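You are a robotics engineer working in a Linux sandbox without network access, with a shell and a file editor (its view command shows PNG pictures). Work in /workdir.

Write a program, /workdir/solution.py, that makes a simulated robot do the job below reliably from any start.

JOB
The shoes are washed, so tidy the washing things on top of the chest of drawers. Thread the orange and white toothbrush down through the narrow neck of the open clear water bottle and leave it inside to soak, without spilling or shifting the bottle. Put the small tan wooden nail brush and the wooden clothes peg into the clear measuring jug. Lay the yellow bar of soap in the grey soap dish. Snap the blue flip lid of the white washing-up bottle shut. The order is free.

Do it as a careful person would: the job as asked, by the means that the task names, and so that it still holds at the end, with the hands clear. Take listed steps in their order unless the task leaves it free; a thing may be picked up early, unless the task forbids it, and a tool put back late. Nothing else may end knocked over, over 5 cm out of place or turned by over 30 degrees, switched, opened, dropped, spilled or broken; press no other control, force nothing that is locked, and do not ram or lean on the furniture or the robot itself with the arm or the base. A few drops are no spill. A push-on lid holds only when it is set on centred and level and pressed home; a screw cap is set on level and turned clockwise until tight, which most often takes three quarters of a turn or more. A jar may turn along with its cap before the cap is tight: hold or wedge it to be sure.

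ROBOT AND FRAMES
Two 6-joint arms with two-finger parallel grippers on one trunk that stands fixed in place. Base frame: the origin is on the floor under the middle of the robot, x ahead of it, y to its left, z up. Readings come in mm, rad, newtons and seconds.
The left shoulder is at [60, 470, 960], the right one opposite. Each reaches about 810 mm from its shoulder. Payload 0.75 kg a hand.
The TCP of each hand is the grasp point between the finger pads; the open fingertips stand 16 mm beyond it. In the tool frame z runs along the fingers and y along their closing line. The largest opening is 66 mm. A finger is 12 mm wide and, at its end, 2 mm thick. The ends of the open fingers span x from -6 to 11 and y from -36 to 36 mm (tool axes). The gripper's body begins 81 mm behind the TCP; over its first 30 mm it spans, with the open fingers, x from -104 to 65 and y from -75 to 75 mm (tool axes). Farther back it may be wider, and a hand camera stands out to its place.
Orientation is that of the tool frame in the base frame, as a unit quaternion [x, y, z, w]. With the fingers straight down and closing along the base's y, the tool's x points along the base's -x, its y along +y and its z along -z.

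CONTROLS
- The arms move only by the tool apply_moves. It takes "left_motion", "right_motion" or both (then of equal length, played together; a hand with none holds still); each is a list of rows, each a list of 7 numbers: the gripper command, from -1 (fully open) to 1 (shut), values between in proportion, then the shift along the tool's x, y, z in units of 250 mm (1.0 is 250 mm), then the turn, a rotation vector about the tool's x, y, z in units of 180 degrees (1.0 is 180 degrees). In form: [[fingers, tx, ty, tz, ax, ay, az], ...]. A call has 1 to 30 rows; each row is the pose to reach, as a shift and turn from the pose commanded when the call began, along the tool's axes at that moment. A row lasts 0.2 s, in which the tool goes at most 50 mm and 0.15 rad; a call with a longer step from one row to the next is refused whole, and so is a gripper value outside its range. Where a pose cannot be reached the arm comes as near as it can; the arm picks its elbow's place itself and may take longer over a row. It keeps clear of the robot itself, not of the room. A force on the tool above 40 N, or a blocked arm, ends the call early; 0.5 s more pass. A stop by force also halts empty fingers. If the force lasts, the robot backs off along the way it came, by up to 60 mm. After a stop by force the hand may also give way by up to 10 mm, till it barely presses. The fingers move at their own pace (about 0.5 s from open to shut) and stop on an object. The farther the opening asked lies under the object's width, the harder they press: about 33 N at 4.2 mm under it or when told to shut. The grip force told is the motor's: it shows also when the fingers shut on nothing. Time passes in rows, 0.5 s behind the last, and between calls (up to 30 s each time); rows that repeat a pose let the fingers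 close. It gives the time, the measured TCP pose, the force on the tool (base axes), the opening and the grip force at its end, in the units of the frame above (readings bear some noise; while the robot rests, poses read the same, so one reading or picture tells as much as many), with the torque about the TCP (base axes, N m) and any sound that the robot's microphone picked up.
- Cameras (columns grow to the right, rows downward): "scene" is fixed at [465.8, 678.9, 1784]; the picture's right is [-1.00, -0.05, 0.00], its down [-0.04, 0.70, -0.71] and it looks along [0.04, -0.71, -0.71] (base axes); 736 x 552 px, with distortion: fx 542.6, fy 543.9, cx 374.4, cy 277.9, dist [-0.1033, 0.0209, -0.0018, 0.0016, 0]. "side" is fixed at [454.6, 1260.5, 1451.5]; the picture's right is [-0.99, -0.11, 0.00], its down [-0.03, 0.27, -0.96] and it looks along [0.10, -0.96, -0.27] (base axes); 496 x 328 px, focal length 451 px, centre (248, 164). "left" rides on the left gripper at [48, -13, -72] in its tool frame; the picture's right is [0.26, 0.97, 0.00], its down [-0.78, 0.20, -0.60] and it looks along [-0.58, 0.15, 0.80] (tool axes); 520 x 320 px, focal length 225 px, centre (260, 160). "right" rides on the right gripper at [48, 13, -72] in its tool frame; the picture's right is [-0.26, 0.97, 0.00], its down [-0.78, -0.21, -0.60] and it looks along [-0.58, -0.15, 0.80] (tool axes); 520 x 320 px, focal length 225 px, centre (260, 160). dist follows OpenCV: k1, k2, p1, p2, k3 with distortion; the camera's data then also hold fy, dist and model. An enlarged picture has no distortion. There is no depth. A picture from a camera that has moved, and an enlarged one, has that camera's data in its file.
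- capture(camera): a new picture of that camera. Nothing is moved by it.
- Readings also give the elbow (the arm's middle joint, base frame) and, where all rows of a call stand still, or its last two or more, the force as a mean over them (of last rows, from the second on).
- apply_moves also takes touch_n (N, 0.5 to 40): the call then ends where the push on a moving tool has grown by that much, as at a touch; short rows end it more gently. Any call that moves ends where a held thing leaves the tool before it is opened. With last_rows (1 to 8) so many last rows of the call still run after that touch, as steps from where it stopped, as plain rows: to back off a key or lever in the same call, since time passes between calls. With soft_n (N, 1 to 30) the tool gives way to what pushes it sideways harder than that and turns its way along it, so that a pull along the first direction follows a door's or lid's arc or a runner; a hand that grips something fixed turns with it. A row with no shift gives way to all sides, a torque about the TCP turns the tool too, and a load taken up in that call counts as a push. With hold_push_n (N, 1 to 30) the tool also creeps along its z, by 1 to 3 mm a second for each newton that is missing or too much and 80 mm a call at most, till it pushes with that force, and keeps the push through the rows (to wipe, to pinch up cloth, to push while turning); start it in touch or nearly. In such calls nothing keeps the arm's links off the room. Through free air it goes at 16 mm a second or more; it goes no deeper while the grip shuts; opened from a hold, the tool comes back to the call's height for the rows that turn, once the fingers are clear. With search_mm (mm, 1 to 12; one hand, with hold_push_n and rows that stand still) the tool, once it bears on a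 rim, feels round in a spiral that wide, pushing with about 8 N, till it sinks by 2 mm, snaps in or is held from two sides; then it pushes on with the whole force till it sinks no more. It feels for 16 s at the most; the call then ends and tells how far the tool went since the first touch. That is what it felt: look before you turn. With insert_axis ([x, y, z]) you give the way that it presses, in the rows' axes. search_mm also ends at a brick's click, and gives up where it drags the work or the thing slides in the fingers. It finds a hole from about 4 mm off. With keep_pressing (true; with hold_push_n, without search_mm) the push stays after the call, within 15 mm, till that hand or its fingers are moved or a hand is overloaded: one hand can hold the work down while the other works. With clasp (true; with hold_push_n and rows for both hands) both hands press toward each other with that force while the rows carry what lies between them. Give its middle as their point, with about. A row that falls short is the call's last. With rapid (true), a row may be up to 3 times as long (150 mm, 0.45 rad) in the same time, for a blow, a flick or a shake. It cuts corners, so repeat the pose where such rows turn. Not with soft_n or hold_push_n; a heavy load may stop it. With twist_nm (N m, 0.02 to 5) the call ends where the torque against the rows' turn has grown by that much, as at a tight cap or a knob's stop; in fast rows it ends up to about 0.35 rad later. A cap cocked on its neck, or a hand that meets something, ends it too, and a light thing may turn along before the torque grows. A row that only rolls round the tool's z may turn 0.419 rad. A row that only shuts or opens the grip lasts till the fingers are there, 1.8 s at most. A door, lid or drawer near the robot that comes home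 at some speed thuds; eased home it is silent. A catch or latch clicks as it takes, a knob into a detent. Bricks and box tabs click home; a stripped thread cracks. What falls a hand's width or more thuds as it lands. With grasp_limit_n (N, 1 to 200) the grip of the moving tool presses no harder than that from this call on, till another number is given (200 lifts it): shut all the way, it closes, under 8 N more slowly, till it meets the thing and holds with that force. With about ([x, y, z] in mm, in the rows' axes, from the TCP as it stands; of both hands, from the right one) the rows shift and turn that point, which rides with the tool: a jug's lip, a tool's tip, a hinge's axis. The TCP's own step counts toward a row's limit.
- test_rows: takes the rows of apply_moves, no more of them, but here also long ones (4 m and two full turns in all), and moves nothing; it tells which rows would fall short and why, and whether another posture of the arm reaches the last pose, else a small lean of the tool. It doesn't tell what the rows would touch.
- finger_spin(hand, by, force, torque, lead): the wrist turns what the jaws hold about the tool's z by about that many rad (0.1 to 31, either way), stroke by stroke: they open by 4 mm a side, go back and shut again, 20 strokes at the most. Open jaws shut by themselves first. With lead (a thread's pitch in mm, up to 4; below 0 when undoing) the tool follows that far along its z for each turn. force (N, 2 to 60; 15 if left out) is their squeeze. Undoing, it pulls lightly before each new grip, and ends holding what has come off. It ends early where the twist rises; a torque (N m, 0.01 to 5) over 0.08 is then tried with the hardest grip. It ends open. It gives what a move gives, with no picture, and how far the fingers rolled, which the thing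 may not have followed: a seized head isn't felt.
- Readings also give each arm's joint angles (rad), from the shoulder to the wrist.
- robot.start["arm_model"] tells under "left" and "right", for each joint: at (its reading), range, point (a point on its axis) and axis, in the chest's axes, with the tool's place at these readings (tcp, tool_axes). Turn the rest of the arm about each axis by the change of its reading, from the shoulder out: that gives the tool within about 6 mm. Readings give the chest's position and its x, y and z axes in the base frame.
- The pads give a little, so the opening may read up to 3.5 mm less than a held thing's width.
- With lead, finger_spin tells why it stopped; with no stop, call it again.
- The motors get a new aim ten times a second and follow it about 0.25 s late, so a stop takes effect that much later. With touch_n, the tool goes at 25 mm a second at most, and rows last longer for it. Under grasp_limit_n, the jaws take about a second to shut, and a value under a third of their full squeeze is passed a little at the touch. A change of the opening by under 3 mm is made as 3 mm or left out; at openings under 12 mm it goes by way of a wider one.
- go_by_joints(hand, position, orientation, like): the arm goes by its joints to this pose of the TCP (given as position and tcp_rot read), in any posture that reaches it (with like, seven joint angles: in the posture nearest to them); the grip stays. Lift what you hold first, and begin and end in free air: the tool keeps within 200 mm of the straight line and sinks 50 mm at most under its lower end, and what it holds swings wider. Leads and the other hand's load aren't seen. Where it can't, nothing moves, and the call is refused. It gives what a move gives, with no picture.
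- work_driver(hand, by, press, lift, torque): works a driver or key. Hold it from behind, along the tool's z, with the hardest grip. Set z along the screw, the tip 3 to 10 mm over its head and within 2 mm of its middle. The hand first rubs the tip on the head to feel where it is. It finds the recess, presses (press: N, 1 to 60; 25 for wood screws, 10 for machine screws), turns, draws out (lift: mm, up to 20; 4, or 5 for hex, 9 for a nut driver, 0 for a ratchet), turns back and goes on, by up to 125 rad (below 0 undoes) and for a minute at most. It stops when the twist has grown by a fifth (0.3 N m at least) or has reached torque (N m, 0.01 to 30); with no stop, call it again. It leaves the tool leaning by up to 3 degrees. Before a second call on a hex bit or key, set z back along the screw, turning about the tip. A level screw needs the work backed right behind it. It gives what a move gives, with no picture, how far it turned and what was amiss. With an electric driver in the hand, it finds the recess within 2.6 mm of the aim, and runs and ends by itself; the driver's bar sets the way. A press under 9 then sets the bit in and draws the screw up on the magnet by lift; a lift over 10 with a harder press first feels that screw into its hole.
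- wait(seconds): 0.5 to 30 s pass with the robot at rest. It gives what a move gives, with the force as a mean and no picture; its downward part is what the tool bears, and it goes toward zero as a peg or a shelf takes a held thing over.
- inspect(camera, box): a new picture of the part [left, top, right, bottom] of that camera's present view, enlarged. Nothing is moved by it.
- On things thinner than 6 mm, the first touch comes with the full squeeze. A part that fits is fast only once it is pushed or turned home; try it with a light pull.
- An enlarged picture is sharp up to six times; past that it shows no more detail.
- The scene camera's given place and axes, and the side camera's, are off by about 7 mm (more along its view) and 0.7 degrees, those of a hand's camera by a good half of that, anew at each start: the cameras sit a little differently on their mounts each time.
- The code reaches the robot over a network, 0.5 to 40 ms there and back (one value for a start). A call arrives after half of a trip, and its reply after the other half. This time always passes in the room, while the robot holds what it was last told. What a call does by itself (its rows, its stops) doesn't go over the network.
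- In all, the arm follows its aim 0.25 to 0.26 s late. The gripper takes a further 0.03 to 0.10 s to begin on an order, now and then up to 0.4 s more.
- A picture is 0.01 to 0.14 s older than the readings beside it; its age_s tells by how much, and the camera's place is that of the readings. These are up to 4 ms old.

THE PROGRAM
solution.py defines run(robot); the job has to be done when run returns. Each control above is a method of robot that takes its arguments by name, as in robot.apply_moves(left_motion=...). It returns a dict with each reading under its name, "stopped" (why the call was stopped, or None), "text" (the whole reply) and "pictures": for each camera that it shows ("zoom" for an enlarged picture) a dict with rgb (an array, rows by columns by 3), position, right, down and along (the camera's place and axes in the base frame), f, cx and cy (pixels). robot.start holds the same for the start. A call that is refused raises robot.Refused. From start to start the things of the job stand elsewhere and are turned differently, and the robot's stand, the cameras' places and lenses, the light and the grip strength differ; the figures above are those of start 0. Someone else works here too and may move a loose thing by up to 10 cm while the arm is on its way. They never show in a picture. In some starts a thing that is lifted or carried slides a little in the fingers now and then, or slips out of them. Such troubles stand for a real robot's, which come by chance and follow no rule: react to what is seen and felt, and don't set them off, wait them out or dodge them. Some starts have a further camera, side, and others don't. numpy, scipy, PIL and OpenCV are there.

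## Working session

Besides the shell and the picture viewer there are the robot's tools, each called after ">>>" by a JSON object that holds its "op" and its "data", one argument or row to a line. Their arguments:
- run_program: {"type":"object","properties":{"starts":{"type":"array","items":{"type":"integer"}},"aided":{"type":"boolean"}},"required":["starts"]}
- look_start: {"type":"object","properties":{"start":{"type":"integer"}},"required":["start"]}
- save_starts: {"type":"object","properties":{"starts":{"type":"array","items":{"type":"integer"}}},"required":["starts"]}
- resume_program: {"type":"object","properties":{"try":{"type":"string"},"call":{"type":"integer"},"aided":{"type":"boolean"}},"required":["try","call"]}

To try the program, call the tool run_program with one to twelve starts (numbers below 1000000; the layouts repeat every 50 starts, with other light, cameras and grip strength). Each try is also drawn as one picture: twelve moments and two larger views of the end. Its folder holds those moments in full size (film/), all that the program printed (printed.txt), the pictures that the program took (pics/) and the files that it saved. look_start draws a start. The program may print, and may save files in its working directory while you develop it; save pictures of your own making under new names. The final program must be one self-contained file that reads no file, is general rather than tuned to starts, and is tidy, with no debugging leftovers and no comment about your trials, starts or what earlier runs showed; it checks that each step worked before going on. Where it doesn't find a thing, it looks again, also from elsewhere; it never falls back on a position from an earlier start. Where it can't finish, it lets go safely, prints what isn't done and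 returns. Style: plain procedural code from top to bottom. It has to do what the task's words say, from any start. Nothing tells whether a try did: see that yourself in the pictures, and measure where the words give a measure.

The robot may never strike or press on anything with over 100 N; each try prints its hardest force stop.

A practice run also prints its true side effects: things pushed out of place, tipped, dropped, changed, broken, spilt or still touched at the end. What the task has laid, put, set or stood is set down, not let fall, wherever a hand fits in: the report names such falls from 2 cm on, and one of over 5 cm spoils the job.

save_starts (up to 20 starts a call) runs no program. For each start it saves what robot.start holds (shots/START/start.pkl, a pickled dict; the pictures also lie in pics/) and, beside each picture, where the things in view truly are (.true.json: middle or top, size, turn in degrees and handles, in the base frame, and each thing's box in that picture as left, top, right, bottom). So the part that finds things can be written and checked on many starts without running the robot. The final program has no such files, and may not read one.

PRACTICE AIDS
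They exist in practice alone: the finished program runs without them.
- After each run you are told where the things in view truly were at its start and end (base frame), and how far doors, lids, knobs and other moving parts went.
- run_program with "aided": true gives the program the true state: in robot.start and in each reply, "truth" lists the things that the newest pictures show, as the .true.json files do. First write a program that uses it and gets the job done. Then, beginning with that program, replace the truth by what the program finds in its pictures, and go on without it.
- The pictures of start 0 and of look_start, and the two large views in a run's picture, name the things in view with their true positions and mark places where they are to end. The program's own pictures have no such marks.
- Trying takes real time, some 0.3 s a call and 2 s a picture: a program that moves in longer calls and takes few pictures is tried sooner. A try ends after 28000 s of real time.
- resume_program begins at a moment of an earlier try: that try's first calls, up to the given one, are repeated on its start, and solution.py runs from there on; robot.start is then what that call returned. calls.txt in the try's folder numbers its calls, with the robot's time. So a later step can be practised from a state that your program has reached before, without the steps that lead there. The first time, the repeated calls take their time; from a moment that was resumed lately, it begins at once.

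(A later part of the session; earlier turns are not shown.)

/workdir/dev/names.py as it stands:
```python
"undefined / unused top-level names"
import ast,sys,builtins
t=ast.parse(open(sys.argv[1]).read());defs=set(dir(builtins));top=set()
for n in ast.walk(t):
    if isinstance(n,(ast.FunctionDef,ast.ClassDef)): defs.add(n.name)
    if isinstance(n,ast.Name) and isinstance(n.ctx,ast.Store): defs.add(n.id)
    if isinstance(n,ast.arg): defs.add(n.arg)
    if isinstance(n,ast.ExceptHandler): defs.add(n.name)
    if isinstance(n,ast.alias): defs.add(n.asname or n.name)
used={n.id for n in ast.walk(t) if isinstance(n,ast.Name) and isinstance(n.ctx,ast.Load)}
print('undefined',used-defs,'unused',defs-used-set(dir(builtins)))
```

```bash
cd /workdir; ls; ls runs | tail -30; wc -l src/*; cat dev/lg.sh dev/final.sh dev/mk.sh
```

```text
dev
pics
runs
shots
solution.py
src
start0
v
020_start222
020_start223
020_start224
020_start225
020_start227
020_start228
020_start229
020_start230
020_start231
020_start232
020_start234
021_start35
021_start36
021_start38
021_start39
021_start41
021_start42
021_start43
021_start45
022_start225
023_start225
024_start225
025_start35
025_start36
025_start38
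025_start43
025_start45
025_start46
025_start48
025_start49
   85 src/00_head.py
   87 src/10_kin.py
  156 src/20_room.py
  173 src/30_motion.py
  124 src/40_cam.py
  190 src/45_cal.py
  187 src/50_see.py
  231 src/60_plan.py
  198 src/70_look.py
  316 src/80_steps.py
  115 src/90_run.py
 1862 total
#!/bin/bash
# lg.sh run from to : log without routine lines
grep -v '  neck \| lid \|pressed\|soap home\|sweep 0\|jug miss' runs/$1/log.txt | cut -c1-${4:-170} | sed -n "${2:-10},${3:-80}p"
#!/bin/bash
# final.sh : clean build
cd /workdir; cat src/*.py | grep -v '# DEV$' > solution.py; python3 dev/names.py solution.py; wc -l solution.py
#!/bin/bash
# mk.sh [extra files] : dev build
cd /workdir; cat src/*.py "$@" dev/wrap.py > solution.py; python3 -c "import ast;ast.parse(open('solution.py').read())"
```

```bash
cd /workdir; cat src/80_steps* src/90_run*
```

```text
# ---------------------------------------------------------------- taking and putting

# Where each thing goes, and the planner for getting it there.
HOMES = {"soap": ("dish", in_dish), "peg": ("jug", in_jug), "nail brush": ("jug", in_jug),
         "toothbrush": ("water bottle", in_bottle)}


def holding(hand):
    return len(state["load"][hand]) > 0 and opening(hand) > 3


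def column(hand, pose, height):
    return inverse(hand, shifted(pose, np.linspace(0, height, 3)[:, None] * UP))


def come_over(hand, name, pose):
    """Take a hand to above a pose at a lying thing and look closely; False if the thing isn't where it was."""
    planned = state["things"][name]
    if not approach(hand, shifted(pose, 45 * UP)):
        state["misses"][name] += 1
        return False
    postures = column(hand, pose, 60)
    watch(other(hand), apply(planned, body_points(name)[::5]), postures)
    calibrate(snap(hand))
    if not relocate(name, other(hand), postures):
        del state["things"][name]
        return False
    if displacement(name, planned, state["things"][name]) > 12:
        print("The", name, "isn't where it was seen before.")
        return False
    return True


def push_free(name):
    """Push a thing that the fingers can't get round into the open with their shut tips, unless it lies in the dish."""
    state["misses"][name] = 0
    if "dish" in state["things"] and solid_distance("dish", [*state["things"][name][:2, 3], TOP + 12]) < 0:
        return
    cost, hand, poses = plan_push(name)
    D('push', name, '%.0f' % cost, hand, hand and ((poses[2] - poses[0])[:2, 3], poses[0, :3, 2]), TR(NAMES[name]))  # DEV
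    if np.isinf(cost):
        return
    state["grip"][hand] = 0
    if come_over(hand, name, poses[0]):
        if not all(glide(hand, pose, 8) for pose in poses):
            rise(hand, 45)
        if not relocate(name, other(hand), [joints(hand)]):
            del state["things"][name]
        D('pushed', TR(NAMES[name]))  # DEV


def pick_up(hand, name, hold):
    """Take a lying thing; False if it has been moved or the fingers didn't get it."""
    gap = state["grip"][hand] = jaw_gap(name, abs(skew(hold)) > 0.1)
    if not come_over(hand, name, state["things"][name] @ hold):
        return False
    for height in (SOLIDS[name][0][4] + 3, 0):
        grasp = state["things"][name] @ shifted(hold, height * UP)
        glide(hand, grasp, 9)
        settle(hand, grasp, 1.5 + height / 20)
    D('grasp miss', tool_pose(hand)[:3, 3] - grasp[:3, 3], 'skew %.0f' % np.degrees(skew(hold)))  # DEV
    if np.linalg.norm(tool_pose(hand)[:3, 3] - grasp[:3, 3]) < 5:
        set_grip(hand, 0)
    if not -7 < opening(hand) - GRIPS[name][0] < 3 + 20 * abs(skew(hold)):
        D('bad width', opening(hand))  # DEV
        state["misses"][name] += 1
        set_grip(hand, gap)
        rise(hand, 50)
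        return False
    state["misses"][name] = 0
    note_hold(hand, name, state["things"].pop(name) @ hold @ np.linalg.inv(squared(hold)))
    rise(hand, 50)
    return True


def let_go(hand, height):
    """Open the fingers a little and rise to a height over the chest."""
    set_grip(hand, min(opening(hand) + 12, 66))
    state["load"][hand] = np.zeros((0, 3))
    rise(hand, max(TOP + height - tool_pose(hand)[2, 3], 10))


def bring_over(hand, name):
    """Carry a thing to above its home and look at both again; gives the tool's goal below, or None."""
    home, planner = HOMES[name]
    for _ in range(4):
        goal, cost = planner(hand, name, state["hold"])
        planned, home_before = apply(goal, state["load"][hand]), state["things"][home]
        height = TOP + SOLIDS[home][-1][4] + 20 - planned[:, 2].min()
        D('bring', name, 'cost %.0f' % cost, goal[:3, 3])  # DEV
        if np.isinf(cost) or not approach(hand, shifted(goal, height * UP)) or not holding(hand):
            return None
        postures = column(hand, goal, height)
        watch(other(hand), np.vstack([planned[::5] + height * UP, apply(home_before, circle(12, SOLIDS[home][-1][4], 4))]), postures)
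        if not relocate(home, other(hand), postures) or not holding(hand):
            return None
        measure_hold(hand, name, look(carried(hand)[:3, 3], SOLIDS[name][0][1] + 30))
        misses = planned + (state["things"][home] - home_before)[:3, 3] - apply(goal, state["load"][hand])
        if np.linalg.norm(misses, axis=1).max() < 9:
            return shifted(goal, misses.mean(0))
    return None


def lay_down(hand, name, hold):
    """Lay a held thing on a free spot of the chest."""
    choose_spots(name, HOMES[name][1])
    goal, cost = on_chest(hand, name, hold)
    D('lay down', name, goal[:3, 3], cost)  # DEV
    if arm_gap(hand, column(hand, goal, 45), joints(other(hand))).min() < 40:
        park(other(hand))
    if np.isinf(cost) or not any(approach(hand, shifted(goal, height * UP)) for height in (45, 100)):
        set_down_below(hand)
    if holding(hand):
        glide(hand, goal, 9)
        settle(hand, goal, 2, 2)
    if holding(hand):
        state["things"][name] = goal @ np.linalg.inv(hold)
        let_go(hand, 70)


def set_down_below(hand):
    """Lower what a hand holds straight down onto whatever is there, and let go."""
    poses = shifted(tool_pose(hand), -np.arange(0, 500, 3)[:, None] * UP)
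    points = spread(poses, np.vstack([HAND_BODY, finger_points(opening(hand)), state["load"][hand]]))
    glide(hand, poses[np.argmax(room_distance(points).min(1) < 2)], 9)
    let_go(hand, poses[0, 2, 3] - TOP)


def put_in_dish(hand, goal):
    """Lower the soap into the dish and let go."""
    for height in (22, -1):
        glide(hand, shifted(goal, height * UP), 8)
        settle(hand, shifted(goal, height * UP), 2.5, 2)
    let_go(hand, 80)


def put_in_jug(hand, goal):
    """Lower a thing as far as it goes into the jug and let go; keep it if it doesn't get well inside."""
    height = tool_pose(hand)[2, 3] - goal[2, 3]
    for share in (0.75, 0.5, 0.25, 0):
        glide(hand, shifted(goal, share * height * UP), 16)
        if np.linalg.norm((tool_pose(hand) - goal)[:3, 3] - share * height * UP) > 12 or not holding(hand):
            D('strayed', share, (tool_pose(hand) - goal)[:3, 3] - share * height * UP)  # DEV
            break
    D('jug miss', (tool_pose(hand) - goal)[:3, 3], 'low %.0f' % (apply(tool_pose(hand), state["load"][hand])[:, 2].min() - TOP))  # DEV
    if holding(hand) and apply(tool_pose(hand), state["load"][hand])[:, 2].min() < TOP + 120:
        let_go(hand, 195)
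    else:
        glide(hand, shifted(goal, height * UP), 16)


def seen_home(name):
    """Whether the cameras, as they stand, show a thing in its home."""
    if name == "toothbrush":
        return filling("water bottle", "veiled orange", 27, (100, 185)) > 0.6
    if name != "soap":
        return filling("jug", "veiled tan", 48, (3, 100)) > (1.5 if name == "peg" else 28)
    pose, support = fit(PARTS["soap"], look_round("dish", 90), shifted(state["things"]["dish"], DISH_FLOOR * UP),
                        (10, 10, 0.5, 0, 0, 0.2), (16, 9, 5, 3))
    offset = apply(np.linalg.inv(state["things"]["dish"]), pose[:3, 3])
    D('soap home', offset, support)  # DEV
    return support > 0.38 and (np.abs(offset) < [20, 16, 17]).all()


def is_home(name):
    """Whether a thing is in its home, if need be after a second look with both hands."""
    home = HOMES[name][0]
    if name in state["things"] or home not in state["things"]:
        return False
    return seen_home(name) or watch_with_both(home) and seen_home(name)


# ---------------------------------------------------------------- the toothbrush

# The middle of the toothbrush's head at the front of the bristles, and of its handle.
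BRUSH_TIP, BRUSH_HANDLE = np.array([92.0, 0.0, 11.0]), np.array([-40.0, 0.0, 5.3])


def sight_neck(hand):
    """Measure the held toothbrush against the ring on the bottle's neck, from two sides at least."""
    ring, bottle = PARTS["water bottle"][:1], state["things"]["water bottle"]
    mouth, views = apply(bottle, MOUTH), []
    for from_elsewhere in (False, True, True):
        if from_elsewhere:
            eye = (views[-1] if views else lens(other(hand)))["pose"][:3, 3]
            watch(other(hand), mouth + grid((-12, 12), (-12, 12), (-10, 45)), column(hand, tool_pose(hand), -180), eye)
        for view in look(mouth + 65 * UP, 100):
            seen, support = fit(ring, [view], bottle, (1, 1, 1, 0, 0, 0), (5, 3, 2, 2))
            view["pose"] = shifted(view["pose"], (bottle - seen)[:3, 3])
            head = project(view, apply(carried(hand), BRISTLES))[None]
            D('  neck', view["camera"], (bottle - seen)[:3, 3], '%.2f' % support, '%.2f' % sample(1 - coloured(view, "black"), head).mean())  # DEV
            if support > 0.3 and sample(1 - coloured(view, "black"), head).mean() > 0.8:
                views.append(view)
        ways = [unit(view["pose"][:3, 3] - mouth) for view in views]
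        if any(np.linalg.norm(np.cross(a, b)) > 0.55 for a in ways for b in ways):
            break
    return len(views) > 0 and holding(hand) and measure_hold(hand, "toothbrush", views)


def upright(hand, point, height):
    """The tool pose that holds the toothbrush head down, with a point of it at a height over the mouth."""
    R = carried(hand)[:3, :3]
    place = apply(state["things"]["water bottle"], MOUTH + height * UP)
    return frame(place, rotation(np.cross(R[:, 0], -UP)) @ R) @ frame(-point) @ state["hold"]


def enter_neck(hand, offset):
    """Inch the toothbrush's head into the bottle's neck; False if it comes to rest on the rim."""
    mouth = apply(state["things"]["water bottle"], MOUTH)
    expected = np.inf
    log = []  # DEV
    for step in range(30):
        tip = apply(np.linalg.inv(state["hold"]), BRUSH_TIP + [0, *offset] + np.clip(expected, -0.7, 0.5) * UP)
        miss = apply(tool_pose(hand), tip) - mouth
        log.append('%.1f,%.1f,%.1f' % (*((apply(carried(hand), BRUSH_TIP) - mouth) @ carried(hand)[:3, 1:3]), miss[2]))  # DEV
        expected = miss[2] if miss[2] > 5 else min(expected, miss[2])
        if miss[2] < -8 or miss[2] - expected > 7 or np.linalg.norm(miss[:2]) > 8:
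            break
        down = 0 if 1.5 < miss[2] < 6 and np.linalg.norm(miss[:2]) > 0.8 + 0.04 * step else 2
        expected -= down
        if not inch(hand, tip, -np.clip(miss[:2], -3, 3) * (0.8 if miss[2] > 1.5 else 0.35), down) or not holding(hand):
            break
    D('enter', miss[2] < -8, ' '.join(log[2:]))  # DEV
    return miss[2] < -8


def thread_into_bottle(hand):
    """Thread the toothbrush down the neck as far as the fingers go and let go; keep it if it won't go in."""
    for offset in [(0, 0), (0, 0), (0, 1), (0, -1), (1.2, 0), (-1.2, 0), (0, 2), (0, -2)]:
        if not (sight_neck(hand) and carried(hand)[2, 0] < -0.99 and glide(hand, upright(hand, BRUSH_TIP, 12), 6)):
            return
        if enter_neck(hand, offset):
            break
        rise(hand, 24, 8)
    else:
        return
    last = BRUSH_TIP[0] - neck_stop(state["hold"])
    start = upright(hand, BRUSH_TIP, 0)
    aside = carried(hand)[:3, 2] * (BRUSH_TIP - BRUSH_HANDLE)[2]
    log = []  # DEV
    for depth in np.linspace(18, last, 9):
        goal = shifted(start, aside * np.interp(depth, (45, 90), (0, 1)) - depth * UP)
        glide(hand, goal, 8)
        log.append('%.0f,%.0f,%.0f' % tuple((tool_pose(hand) - goal)[:3, 3]))  # DEV
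        if tool_pose(hand)[2, 3] - goal[2, 3] > 9 and holding(hand):
            D('stalled', log)  # DEV
            glide(hand, shifted(start, 24 * UP), 8)
            return
    D('down', *log)  # DEV
    let_go(hand, 280)


# ---------------------------------------------------------------- the flip lid

# The way of the shut fingertips round the hinge: under the open lid, over the top, and onto the shut lid.
LID_SWEEP = HINGE + [(-85, 0, 12), (-60, 0, 3), (-36, 0, 2), (-31, 0, 16), (-18, 0, 29), (0, 0, 34), (15, 0, 32), (25, 0, 24)]


def plan_sweep():
    """The hand and tool poses that best suit the sweep, and their cost."""
    heading, lean, roll = grid(range(-48, 49, 8), range(30, 61, 5), (0, 90, 180, 270)).T
    tips = apply(state["things"]["washing-up bottle"], LID_SWEEP)
    poses = frame(tips[:, None], leaning(heading, lean, roll)) @ frame(-FINGERTIP)
    options = []
    for hand in HANDS:
        cost = (heading / 15) ** 2 + ((lean - 48) / 6) ** 2 + np.interp(roll, (0, 90, 180, 270), (2, 4, 0, 4))
        cost += passage_cost(hand, poses, ["washing-up bottle"], finger_points(0))
        cost[np.abs(np.diff(inverse(hand, poses), axis=0)).max((0, 2)) > 0.6] = np.inf
        options.append((cost.min(), hand, poses[:, cost.argmin()]))
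    return min(options, key=lambda option: option[0])


def lid_angle():
    """By how many degrees the flip lid is seen to be open."""
    bottle = state["things"]["washing-up bottle"]
    views = look(apply(bottle, HINGE), 65)
    angles = [150, 120, 90, 60, 40, 20, 0]
    supports = [fit([PARTS["washing-up bottle"][0], ("blue", flip_lid(angle))], views, bottle, (3, 3, 0.3, 0, 0, 0))[1]
                for angle in angles]
    D('lid', np.array(supports) * 10)  # DEV
    return angles[np.argmax(supports)]


def lid_is_shut():
    """Whether the flip lid lies on the cap, if need be after a second look with both hands."""
    return lid_angle() == 0 or watch_with_both("washing-up bottle") and lid_angle() == 0


def shut_lid():
    """Flip the lid over with a fingertip and press it till it clicks; True if it is then seen shut."""
    review()
    if "washing-up bottle" not in state["things"] and not find("washing-up bottle"):
        return False
    planned = state["things"]["washing-up bottle"]
    cost, hand, poses = plan_sweep()
    D('sweep', cost, hand)  # DEV
    state["grip"][hand] = 0
    if np.isinf(cost) or not approach(hand, poses[0]):
        return False
    watch(other(hand), apply(planned, grid((-25, 25), (-25, 25), (150, 220))), inverse(hand, poses))
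    seen = relocate("washing-up bottle", other(hand), inverse(hand, poses))
    shift = (state["things"]["washing-up bottle"] - planned)[:3, 3]
    if not seen or np.linalg.norm(shift) > 10:
        return False
    poses, clicks = shifted(poses, shift), state["clicks"]
    for pose in poses[1:]:
        glide(hand, pose, 8)
    above = apply(poses[-1], FINGERTIP)
    for press in range(22):
        if state["clicks"] > clicks or not inch(hand, FINGERTIP, 0.3 * (above - apply(tool_pose(hand), FINGERTIP))[:2], 3):
            break
    D('pressed', press, apply(tool_pose(hand), FINGERTIP) - above)  # DEV
    rise(hand, 45)
    return lid_is_shut() and (state["clicks"] > clicks or press == 21)


# ---------------------------------------------------------------- the job

def begin(robot):
    state.clear()
    state.update(robot=robot, reading=robot.start, wall=735.0, things={"unknown": frame((600, -50, TOP))},
                 errors={camera: 0 * sizes for camera, sizes in ERROR_SIZES.items()}, clicks=0, fallen=set(),
                 wood={}, grain={}, matches=[], command={}, grip=dict.fromkeys(HANDS, 66), misses=dict.fromkeys(GRIPS, 0),
                 drag={hand: np.zeros((2, 6)) for hand in HANDS}, load=dict.fromkeys(HANDS, np.zeros((0, 3))))
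    state["mounts"] = {camera: mount(camera, robot.start["pictures"][camera]) for camera in ERROR_SIZES}
    for hand in HANDS:
        anchor(hand)


def survey():
    """Calibrate the arms and cameras, and find the chest and everything on it."""
    tiles = scene_tiles()
    learn_wood(tiles)
    map_grain(tiles)
    views = [placed(view) for view in tiles + calibrate_arm("right") + calibrate_arm("left")]
    state.update(top=find_top(tiles), things={})
    state["wall"] = state["top"][1, 0] + 5
    for name in [name for name in PARTS if not locate(name, views, 0.8)]:
        find(name)


def deliver(hand, name):
    """Take a held thing to its home and leave it there; it stays in the hand if something is amiss."""
    goal = bring_over(hand, name)
    if goal is None:
        return
    if name == "toothbrush":
        thread_into_bottle(hand)
    elif name == "soap":
        put_in_dish(hand, goal)
    else:
        put_in_jug(hand, goal)


def put_away(name):
    """Pick a thing up and take it home, or to a better place for that; True once it is seen at home."""
    home, planner = HOMES[name]
    review()
    if not all(each in state["things"] or find(each) for each in (name, home)):
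        return is_home(name)
    cost, hand, hold = best_hold(name, planner)
    D('---', name, 'direct %.0f' % cost, hand)  # DEV
    tries = 3
    if cost > 30:
        onward = choose_spots(name, planner) + 15
        moving = best_hold(name, on_chest)
        if np.isinf(moving[0]):
            moving = best_hold(name, on_chest, skewed=True)
        D(name, 'regrasp %.0f %.0f' % (onward, moving[0]), moving[1])  # DEV
        if moving[0] + onward < cost:
            (cost, hand, hold), tries = moving, 0
    if np.isinf(cost) or state["misses"][name] > 1:
        push_free(name)
        return False
    if not pick_up(hand, name, hold):
        return False
    for _ in range(tries):
        if holding(hand):
            deliver(hand, name)
    if holding(hand):
        lay_down(hand, name, squared(hold))
    if len(state["load"][hand]):
        print("The", name, "slipped out of the fingers.")
        state["fallen"].add(name)
        let_go(hand, 0)
        if name != "toothbrush" and find(name):
            return False
    return is_home(name)


def recover(refusal):
    """After a refused call, set down what is held and go on from where the arms stand."""
    print("The robot refused a call:", refusal)
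    for hand in HANDS:
        anchor(hand)
        if holding(hand):
            set_down_below(hand)
        state["load"][hand] = np.zeros((0, 3))


def attempt(job):
    """One try at a job; True if it is then seen to be done."""
    try:
        return shut_lid() if job == "flip lid" else put_away(job)
    except state["robot"].Refused as refusal:
        recover(refusal)
        return False


def still_done(job):
    return lid_is_shut() if job == "flip lid" else is_home(job)


def run(robot):
    """Do the jobs one by one, check them all once more, and go back to those that don't hold."""
    begin(robot)
    jobs, done = ["flip lid", *HOMES], []
    try:
        survey()
        for _ in range(3):
            done += [job for job in jobs if job not in done and any(attempt(job) for _ in range(4))]
            review()
            done = [job for job in done if still_done(job)]
            if len(done) == len(jobs):
                break
        for hand in HANDS:
            park(hand)
    except robot.Refused as refusal:
        recover(refusal)
    undone = [job for job in jobs if job not in done]
    print("Not done: " + ", ".join(undone) if undone else "All done.")
```

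```bash
cd /workdir; cat src/60_plan.py src/70_look.py
```

```text
# ---------------------------------------------------------------- choosing grips

# Per thing: width, height of the grip, least height of the fingertips, places of the grip along it.
GRIPS = {
    "soap": (57, 15, 5, (-18, 0, 18)),
    "nail brush": (36, 24, 13, (-32, 0, 32)),
    "peg": (12, 5, 0, (-26, 26)),
    "toothbrush": (14, 5, 0, (-76, -62, -35, -8)),
}
FINGERTIP = np.array([2.5, 0.0, 16.0])
# How far behind a thing the fingertips come down to push it.
PUSH_GAP = 16


def jaw_gap(name, skewed=False):
    return min(GRIPS[name][0] + 18 + 12 * skewed, 66)


def body_points(name):
    _, length, width, _, height = SOLIDS[name][0]
    return box_points((-length, -width, 0), (length, width, height), 20)


def twisted(hold, angle):
    """A hold turned about the upright through the place that it pinches."""
    pinch = (hold @ [2.5, 0, 11, 1])[..., :3] * [1, 0, 0]
    return frame(pinch, turn(2, angle)) @ frame(-pinch) @ hold


def skew(hold):
    """The angle by which the closing fingers will turn a thing until it lies square to them."""
    return np.arctan(-hold[..., 0, 1] / hold[..., 1, 1])


def squared(hold):
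    return twisted(hold, -skew(hold))


def holds(name, skewed=False):
    """Tool frames, in the frame of a lying thing, that grip it across or askew; and how awkward each is."""
    width, height, tips, places = GRIPS[name]
    yaws = np.radians(range(-45, 46, 15) if skewed else [0])
    along, pitch, tilt, flip, yaw = grid(places, range(-50, 51, 10), (-14, -7, 0, 7, 14), (0, np.pi), yaws).T
    R = turn(0, np.radians(tilt)) @ turn(1, np.pi - np.radians(pitch)) @ turn(2, flip)
    corner = 5 * np.abs(R[:, 2, 0]) + (width / 2 + 1) * np.abs(R[:, 2, 1])
    depth = np.minimum((height - tips - corner) / -R[:, 2, 2], 12)
    pinch = np.c_[np.full_like(depth, 2.5), 0 * depth, 16 - depth]
    frames = twisted(frame(np.c_[along, 0 * along, np.full_like(along, height)], R) @ frame(-pinch), yaw)
    possible = (spread(frames, HAND_BODY)[..., 2].min(1) > 9) & (width + 14 * np.abs(np.sin(yaw)) < 58 * np.cos(yaw))
    awkward = (tilt / 3.5) ** 2 + (pitch / 25) ** 2 + (5 * yaw) ** 2 + (name == "soap") * np.abs(along) / 4
    return frames[possible], awkward[possible]


def reach_cost(hand, poses):
    """How close to its limits the arm comes at each pose; infinite beyond them."""
    q = inverse(hand, poses)
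    strain = 20 * np.maximum(0.2 - slack(q), 0) + 12 * np.maximum([0.8, 0.6] - q[..., [2, 4]], 0).sum(-1)
    return np.where(slack(q) > 0.02, strain, np.inf)


def room_cost(hand, poses, skip, fingers):
    """How close to other things the arm comes at each pose; infinite where it would touch."""
    room = clearance(hand, inverse(hand, poses), skip, fingers)
    return np.where(room > 4, (np.maximum(30 - room, 0) / 6) ** 2, np.inf)


def passage_cost(hand, stages, skip, fingers):
    """For each column of poses, the cost of passing through them stage by stage."""
    cost = reach_cost(hand, stages).max(0)
    cost[np.abs(np.diff(inverse(hand, stages), axis=0)).max((0, 2)) > 1.2] = np.inf
    reached = np.isfinite(cost)
    if reached.any():
        cost[reached] += np.max([room_cost(hand, stage[reached], skip, fingers) for stage in stages], axis=0)
    return cost


def column_cost(hand, poses, heights, skip, fingers):
    """The cost of coming straight down to each pose through the given heights."""
    return passage_cost(hand, np.array([shifted(poses, np.multiply.outer(height, UP)) for height in heights]), skip, fingers)


def carry_cost(hand, name, hold, poses):
    """How far the joints turn in carrying a thing to each pose, from where it lies or is held."""
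    start = inverse(hand, state["things"][name] @ hold) if name in state["things"] else joints(hand)
    return 2 * np.abs(inverse(hand, poses) - start).max(-1)


def lying_cost(hand, name, poses):
    return column_cost(hand, poses, (0, 45), (name, "top"), finger_points(jaw_gap(name)))


def taking_cost(hand, name, frames, fingers):
    """The cost of each hold on a thing as it lies; on one that the dish props up, high holds are best."""
    thing = state["things"][name]
    if np.allclose(thing[2], [0, 0, 1, TOP], atol=0.01):
        return column_cost(hand, thing @ frames, (0, 45), (name, "top"), fingers)
    lowest = spread(thing @ frames, np.vstack([fingers, HAND_BODY]))[..., 2].min(1) - TOP
    depth_cost = np.where(lowest > 0, 0.8 * np.maximum(28 - lowest, 0), np.inf)
    return depth_cost + column_cost(hand, thing @ frames, (0, 45), (name, "top", "dish"), fingers)


def in_dish(hand, name, hold):
    """The best tool pose for laying a held thing in the dish, and its cost."""
    yaw, pitch, tilt = grid((0, np.pi), (-0.14, 0, 0.14), (-0.12, 0, 0.12)).T
    lift = 32 * np.abs(pitch) + 12 * np.abs(tilt)
    poses = state["things"]["dish"] @ frame((DISH_FLOOR + lift[:, None]) * UP, turn(2, yaw) @ turn(1, pitch) @ turn(0, tilt)) @ hold
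    cost = column_cost(hand, poses, (0, 40), (name, "dish", "top"), finger_points(66))
    cost += 3 * lift + carry_cost(hand, name, hold, poses)
    return poses[cost.argmin()], cost.min()


def bearing(hand, name):
    x, y, _ = state["things"][name][:3, 3] - shoulder(hand)
    return np.degrees(np.arctan2(y, x))


def in_jug(hand, name, hold):
    """The tool pose that takes a held thing deepest into the jug without a touch, and its cost."""
    lean, roll, beyond = grid(range(0, 76, 5), (-25, 0, 25, 155, 180, 205), range(-30, 41, 7)).T
    poses = frame(np.c_[beyond, 0 * beyond, 0 * beyond], leaning(0, lean, roll))
    load = apply(np.linalg.inv(hold), body_points(name))
    fingers = np.vstack([load, finger_points(GRIPS[name][0] + 10)])
    points = spread(poses, np.vstack([fingers, HAND_BODY]))
    radius = np.hypot(points[..., 0], points[..., 1])
    lowest = np.interp(radius, (41, 51, 52, 78, 79, 107, 108), (5, 140, 152, 152, 144, 144, 15))
    poses[:, 2, 3] = (lowest - points[..., 2]).max(1)
    fall = poses[:, 2, 3] + points[:, :len(load), 2].min(1) + 1000 * (radius[:, :len(load)].max(1) > 51)
    best = np.arange(0, len(fall), 11) + fall.reshape(-1, 11).argmin(1)
    headings = turn(2, np.radians(bearing(hand, "jug") + np.arange(-60, 61, 15)))
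    poses = (frame(state["things"]["jug"][:3, 3], headings)[:, None] @ poses[best]).reshape(-1, 4, 4)
    fall = np.tile(fall[best], len(headings))
    heights = np.outer((0, 0.5, 1), 165 - fall)
    cost = np.where(fall < 112, (fall / 10) ** 2, np.inf) + carry_cost(hand, name, hold, poses)
    tried = np.argsort(cost + reach_cost(hand, shifted(poses, heights[..., None] * UP)).max(0))[:30]
    cost = cost[tried] + column_cost(hand, poses[tried], heights[:, tried], (name, "jug", "top"), fingers)
    return poses[tried[cost.argmin()]], cost.min()


def neck_stop(hold):
    """How far along the held toothbrush the bottle's mouth can come before the bottle meets the hand."""
    points = apply(hold, np.vstack([finger_points(GRIPS["toothbrush"][0]), HAND_BODY]))
    radius = np.hypot(points[:, 1], points[:, 2] - 5)
    return (points[:, 0] + 4 - np.interp(radius, (25, 33, 42, 50), (0, 20, 38, 300))).max()


def in_bottle(hand, name, hold):
    """The best tool pose for letting go of the toothbrush in the bottle's neck, and its cost."""
    upright = frame(state["things"]["water bottle"][:3, 3], turn(2, np.radians(np.arange(0, 360, 6))) @ turn(1, np.pi / 2))
    stop = neck_stop(hold)
    poses = shifted(upright, MOUTH) @ frame((-stop, 0, -5)) @ hold
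    cost = column_cost(hand, poses, range(0, 181, 30), (name, "water bottle"), finger_points(30))
    cost += carry_cost(hand, name, hold, poses) + ((stop + 68) / 4 if stop < -33 else np.inf)
    return poses[cost.argmin()], cost.min()


def on_chest(hand, name, hold):
    """The best tool pose for laying a held thing on one of the free spots, and its cost."""
    spots, onward = state["spots"]
    tried = np.argsort(onward + reach_cost(hand, spots @ hold))[:200]
    cost = onward[tried] + lying_cost(hand, name, spots[tried] @ hold)
    return spots[tried[cost.argmin()]] @ hold, cost.min()


def choose_spots(name, ending):
    """Note free spots on the chest for a thing, each with the cost of delivering it from there."""
    x, y, yaw = grid(range(45, 400, 35), range(45, 680, 35), np.radians(range(0, 360, 15))).T
    spots = frame(np.c_[x, y, 0 * x] + [*state["top"][0], TOP], turn(2, yaw))
    points = spread(spots, body_points(name))
    room = np.minimum(inside_top(points), room_distance(points, (name, "top"))).min(1)
    spots, room = spots[room > 20], room[room > 20]
    frames, awkward = holds(name)
    onward = np.full(len(spots), 200.0)
    for hand in HANDS:
        costs = [cost + ending(hand, name, hold)[1] if cost < 4 else np.inf for hold, cost in zip(frames, awkward)]
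        for index in np.argsort(costs)[:3]:
            if np.isfinite(costs[index]):
                onward = np.minimum(onward, costs[index] + lying_cost(hand, name, spots @ frames[index]))
    onward += np.maximum(50 - room, 0) / 10
    state["spots"] = spots, onward - onward.min()
    return onward.min()


def best_hold(name, ending, skewed=False):
    """The hand and hold that best serve both taking a thing and delivering it, and their cost."""
    frames, awkward = holds(name, skewed)
    options = [(cost, hand, index) for hand in HANDS for index, cost in
               enumerate(awkward + taking_cost(hand, name, frames, finger_points(jaw_gap(name, skewed))))]
    best = np.inf, None, None
    for cost, hand, index in sorted(options):
        if cost < best[0]:
            total = cost + ending(hand, name, squared(frames[index]))[1]
            best = min(best, (total, hand, frames[index]), key=lambda option: option[0])
    return best


def free_ways(name):
    """Unhindered pushes for a lying thing, best first: the cost of gripping it after, the start and the shift."""
    thing = state["things"][name]
    flat = frame([*thing[:2, 3], TOP], turn(2, np.arctan2(thing[1, 0], thing[0, 0])))
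    frames, awkward = holds(name)
    ways = []
    for side, slant, distance in grid((0, 90, 180, 270), (-1, 0, 1), (30, 55, 85)):
        way = flat[:3, :3] @ turn(2, np.radians(side + slant * (30 if side % 180 else 15)))[:, 0]
        behind = apply(flat, -turn(2, np.radians(side))[:, 0] * SOLIDS[name][0][1:4]) - PUSH_GAP * way
        track = spread(shifted(flat, np.linspace(0, distance, 8)[:, None] * way), body_points(name))
        room = np.minimum(room_distance(track, (name, "top")), inside_top(track) - 10).min(1)
        if room.min() > min(room[0], 3) - 4:
            grip = min((awkward + lying_cost(hand, name, shifted(flat, distance * way) @ frames)).min() for hand in HANDS)
            if np.isinf(grip) and way[0] < 0.2:
                grip = 140 - min(room[-1], 50) + distance * way[0] / 3
            ways.append((grip + distance / 10 + 3 * abs(slant), behind, (distance + PUSH_GAP) * way))
    return sorted(ways, key=lambda option: option[0])


def plan_push(name):
    """The hand and tool poses that best push a thing to where it can be gripped, and their cost."""
    heading, lean, roll = grid(range(0, 360, 15), range(5, 66, 12), range(0, 360, 30)).T
    aims, fingers = frame(R=leaning(heading, lean, roll)) @ frame(-FINGERTIP), finger_points(0)
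    aims[:, 2, 3] += min(GRIPS[name][1] / 2, 8) - spread(aims, fingers)[..., 2].min(1)
    aims = aims[spread(aims, HAND_BODY)[..., 2].min(1) > 12]
    best = np.inf, None, None
    for (cost, behind, shift), hand in itertools.product(free_ways(name), HANDS):
        if cost + 6 < best[0]:
            back = shift - 8 * unit(shift)
            stages = np.array([shifted(aims, behind + by) for by in (45 * UP, 0, shift / 2, shift, back, back + 45 * UP)])
            costs = cost + passage_cost(hand, stages, (name, "top"), fingers) / 2 + 6 * (1 + aims[:, 2, 2])
            costs[solid_distance(name, spread(stages[1], np.vstack([fingers, HAND_BODY]))).min(1) < 3] = np.inf
            best = min(best, (costs.min(), hand, stages[1:, costs.argmin()]), key=lambda option: option[0])
    return best


# ---------------------------------------------------------------- looking again

def watch(hand, targets, postures, eye=None):
    """Take a free hand to where it sees the targets, across another eye's view, clear of the other arm's postures."""
    centre = targets.mean(0)
    eye = state["mounts"]["scene"][:3, 3] if eye is None else eye
    heading, lean, roll, distance = grid(range(-150, 151, 15), (25, 38, 50, 62), range(0, 360, 45), (250, 320, 410, 520)).T
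    aim = leaning(heading, lean, roll)
    eyes = centre - aim[:, :, 2] * distance[:, None]
    poses = frame(eyes, aim @ turn(0, -0.3)) @ np.linalg.inv(state["mounts"][hand])
    q = inverse(hand, poses)
    cost = distance / 50 + reach_cost(hand, poses) / 2 + np.abs(q - joints(hand)).max(1) / 2
    cost += 6 * (unit(aim[:, :2, 2]) @ unit((centre - eye)[:2])) ** 2
    tried = np.argsort(cost)[:min(400, np.isfinite(cost).sum())]
    room = np.min([clearance(hand, q[tried])] + [arm_gap(hand, q[tried], posture) - 15 for posture in postures], axis=0)
    tried = tried[room > 35]
    for index in tried:
        lines = sight_lines(eyes[index], targets)[:, 5:]
        hidden = np.minimum(room_distance(lines), arm_distance(other(hand), joints(other(hand)), lines)).min(1) < 3
        cost[index] += 30 * hidden.mean()
    state["grip"][hand] = 66
    if not any(travel(hand, poses[index]) for index in tried[np.argsort(cost[tried])[:6]]):
        park(hand)


def look(centre, radius):
    """Enlarged pictures of a place from each camera that faces it."""
    facing = [hand for hand in HANDS if in_picture(lens(hand), project(lens(hand), centre))]
    return [zoom(camera, centre, radius) for camera in ["scene"] + facing]


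def guises(name):
    """The ways in which a thing may show its parts by now."""
    parts = PARTS[name]
    if name == "washing-up bottle":
        return {"open": parts, "shut": [parts[0], ("blue", flip_lid(0)), parts[2]]}
    if name == "nail brush" and name in state["fallen"]:
        block = parts[0][1] - 24 * UP
        return {"on its bristles": parts, "on its back": [("tan", block + 10 * UP)],
                "on its side": [("tan", block @ turn(0, np.pi / 2) + 18 * UP)]}
    return {"plain": parts}


def with_bristles(block, views):
    """The nail brush's pose, from that of its block on its side and the speckle of the bristles next to that."""
    sides = spread(block @ frame([(0, -17, 0), (0, 17, 0)]), grid(range(-30, 31, 3), (-3, 3), range(10, 31, 4)))
    speckle = 0
    for view in views:
        light = np.exp(tones(view)[..., 0])
        rough = np.abs(light - cv2.medianBlur(light, 5)) * (1 - coloured(view, "tan"))
        speckle = speckle + sample(cv2.blur(rough, (5, 5)), project(view, sides)).mean(1)
    return block @ frame((0, 14 * speckle.argmax() - 7, 0))


def propped_fits(name, views, guess):
    """Fits that let a thing be raised and tilted, if it is so near the dish that it may rest on it."""
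    if "dish" not in state["things"] or solid_distance("dish", apply(guess, body_points(name))).min() > 5:
        return []
    freedom = (20, 20, 12, 0.4 * (GRIPS[name][0] > 20), 0.4, 0.3)
    return [fit(PARTS[name], views, shifted(guess, lift * UP), freedom, (16, 12, 9, 5, 3)) for lift in (0, 16)]


def sighting(name, views, least=0.38):
    """The pose in which the views show a thing, where it was or elsewhere; None if they don't show it."""
    turns = name in GRIPS or name == "dish"
    before = state["things"].get(name)
    fits = [(*fit(parts, views, guess, (20, 20, 0, 0, 0, 0.3 * turns)), trust, guise) for guise, parts in guises(name).items()
            for guess, trust in ((search(name, parts, views), 1), (before, 1.1)) if guess is not None]
    if name in state["fallen"] and any(view["camera"] in HANDS for view in views):
        fits += [(*fitted, 0.85, "propped") for guess, *_ in fits for fitted in propped_fits(name, views, guess)]
    pose, support, _, guise = max(fits, key=lambda fitted: fitted[1] * fitted[2])
    if guise == "on its side":
        pose = with_bristles(pose, views)
    spine = apply(pose, np.outer((-0.8, 0, 0.8), (SOLIDS[name][0][1], 0, 0)) + 12 * UP)
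    if support < least or any(view["camera"] in HANDS for view in views): D('sight', name, pose[:3, 3] - TOP * UP, '%.0f' % np.degrees(np.arctan2(pose[1, 0], pose[0, 0])), guise, '%.0f' % np.degrees(np.arccos(min(pose[2, 2], 1))), 'support %.2f' % support, len(views))  # DEV
    if support < least or name in GRIPS and room_distance(spine, (name, "top", "dish")).min() < -3:
        return None
    if before is None:
        return with_handle(pose, views) if name == "jug" else pose
    if not turns:
        return frame(pose[:3, 3], before[:3, :3])
    reversed_ = name != "toothbrush" and pose[:3, 0] @ before[:3, 0] < 0
    return pose @ frame(R=turn(2, np.pi * reversed_))


def locate(name, views, least=0.38):
    """Note where the views show a thing; False if they don't."""
    pose = sighting(name, views, least)
    if pose is not None:
        state["things"][name] = pose
    return pose is not None


def review():
    """Look over the whole chest for things that have been moved, and closely at tall ones in doubt."""
    views = scene_tiles()
    for name, before in state["things"].items():
        pose = sighting(name, views)
        moved = pose is not None and np.linalg.norm((pose - before)[:2, 3]) > 15
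        if moved:
            D('moved', name, before[:2, 3], pose[:2, 3])  # DEV
            state["things"][name] = pose
        if (moved or pose is None) and SOLIDS[name][0][4] > 100:
            hand = HANDS[int(before[1, 3] > 0)]
            watch(hand, outer_points(name), [joints(other(hand))])
            if not relocate(name, hand, [joints(other(hand))]):
                state["things"][name] = before


def find(name):
    """Look for a thing all over the chest: with the scene camera and with each hand's from several sides."""
    views = scene_tiles()
    for hand, share in (("right", 0.3), ("left", 0.7), ("right", 0.6), ("left", 0.4)):
        middle = np.r_[state["top"][0] + [0.5, share] * TOP_SIZE, TOP]
        watch(hand, middle + grid((-80, 80), (-120, 120), [100]), [joints(other(hand))], views[-1]["pose"][:3, 3])
        views.append(snap(hand))
        park(hand)
    return locate(name, views, 0.8)


def look_round(name, radius):
    return look(state["things"][name][:3, 3] + SOLIDS[name][-1][4] / 2 * UP, radius)


def relocate(name, watcher, postures):
    """Look closely at a thing, if need be also from a second side; False if it isn't there."""
    views = look_round(name, 175)
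    if locate(name, views):
        return True
    watch(watcher, outer_points(name), postures, lens(watcher)["pose"][:3, 3])
    return locate(name, views + look_round(name, 175))


def outer_points(name):
    """A few points just outside a thing, which a camera has to see to see the thing."""
    return apply(state["things"][name], 1.1 * body_points(name)[::len(body_points(name)) // 12] + 3 * UP)


def watch_with_both(name):
    """Turn both hands' cameras on a thing; False if it isn't there."""
    for hand, across in zip(HANDS, ("scene", HANDS[0])):
        watch(hand, outer_points(name), [joints(other(hand))], lens(across)["pose"][:3, 3])
    return locate(name, look_round(name, 175))


def displacement(name, before, after):
    """The farthest that any point of a thing lies from where it was."""
    return np.linalg.norm(apply(after, body_points(name)) - apply(before, body_points(name)), axis=1).max()


def carried(hand):
    """The pose of what a hand holds."""
    return tool_pose(hand) @ np.linalg.inv(state["hold"])


def note_hold(hand, name, pose):
    state["hold"] = np.linalg.inv(pose) @ tool_pose(hand)
    state["load"][hand] = apply(np.linalg.inv(state["hold"]), body_points(name))


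def measure_hold(hand, name, views):
    """Note how a thing sits in the fingers now, in case it slid or swung; False if it isn't seen there."""
    parts, rolls = PARTS[name], [0]
    if name in state["fallen"]:
        rolls = {"toothbrush": range(-180, 180, 20), "nail brush": range(-180, 180, 90)}.get(name, rolls)
    if name == "toothbrush":
        parts = [parts[0], ("bristle", BRISTLES)]
        for view in views:
            mark_bristles(view, apply(carried(hand), BRISTLES[0]))
    pinch = np.array([apply(state["hold"], (2.5, 0, 11))[0], 0, 5.3 if name == "toothbrush" else SOLIDS[name][0][4] / 2])
    parts = [(colour, points - pinch) for colour, points in parts]
    slide, sink, swing, roll = grid(range(-18, 19, 3), (-4, 0, 4), np.radians(range(-50, 51, 2)), np.radians(rolls)).T
    R = Rotation.from_rotvec(np.outer(swing, state["hold"][:3, 1])).as_matrix() @ turn(0, roll)
    poses = carried(hand) @ frame(pinch + np.c_[slide, 0 * slide, sink], R)
    score = -0.006 * (np.abs(slide) + np.abs(sink)) - 0.4 * np.abs(swing) - 0.02 * np.abs(roll)
    for view, (colour, points) in itertools.product(views, parts):
        inner = 0.85 * points[::1 + 2 * (len(points) // 60)] + 0.15 * points.mean(0)
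        pixels = project(view, spread(poses, inner)).reshape(-1, 3 * len(inner), 2)
        score += sample(coloured(view, colour), pixels).reshape(len(poses), -1).mean(1)
    pose, support = fit(parts, views, poses[score.argmax()], (3, 0.3, 1, 0.06, 0.02, 0.006), (6, 3.5, 2))
    D('hold', name, apply(np.linalg.inv(carried(hand)), pose[:3, 3]) - pinch, np.degrees(rotation_vector(carried(hand)[:3, :3].T @ pose[:3, :3])), 'support %.2f' % support, len(views), 'w', opening(hand))  # DEV
    if support > 0.25:
        note_hold(hand, name, pose @ frame(-pinch))
    return support > 0.25


def filling(name, colour, radius, heights):
    """The volume, in ml, within a clear vessel at which two views, or the only unhindered one, show a colour."""
    points = grid(*[range(-radius, radius + 1, 3)] * 2, range(*heights, 3))
    points = apply(state["things"][name], points[np.hypot(points[:, 0], points[:, 1]) <= radius])[None]
    shown = clear = 0
    for view in look(points[0].mean(0), 90):
        shown += sample(coloured(view, colour), project(view, points))
        clear += sample(1 - coloured(view, "black"), project(view, points))
    D('filling', name, '%.1f' % (0.027 * (shown > np.clip(clear - 0.5, 0.8, 1.5)).sum()), '%.1f' % np.mean(clear))  # DEV
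    return 0.027 * np.sum(shown > np.clip(clear - 0.5, 0.8, 1.5))
```

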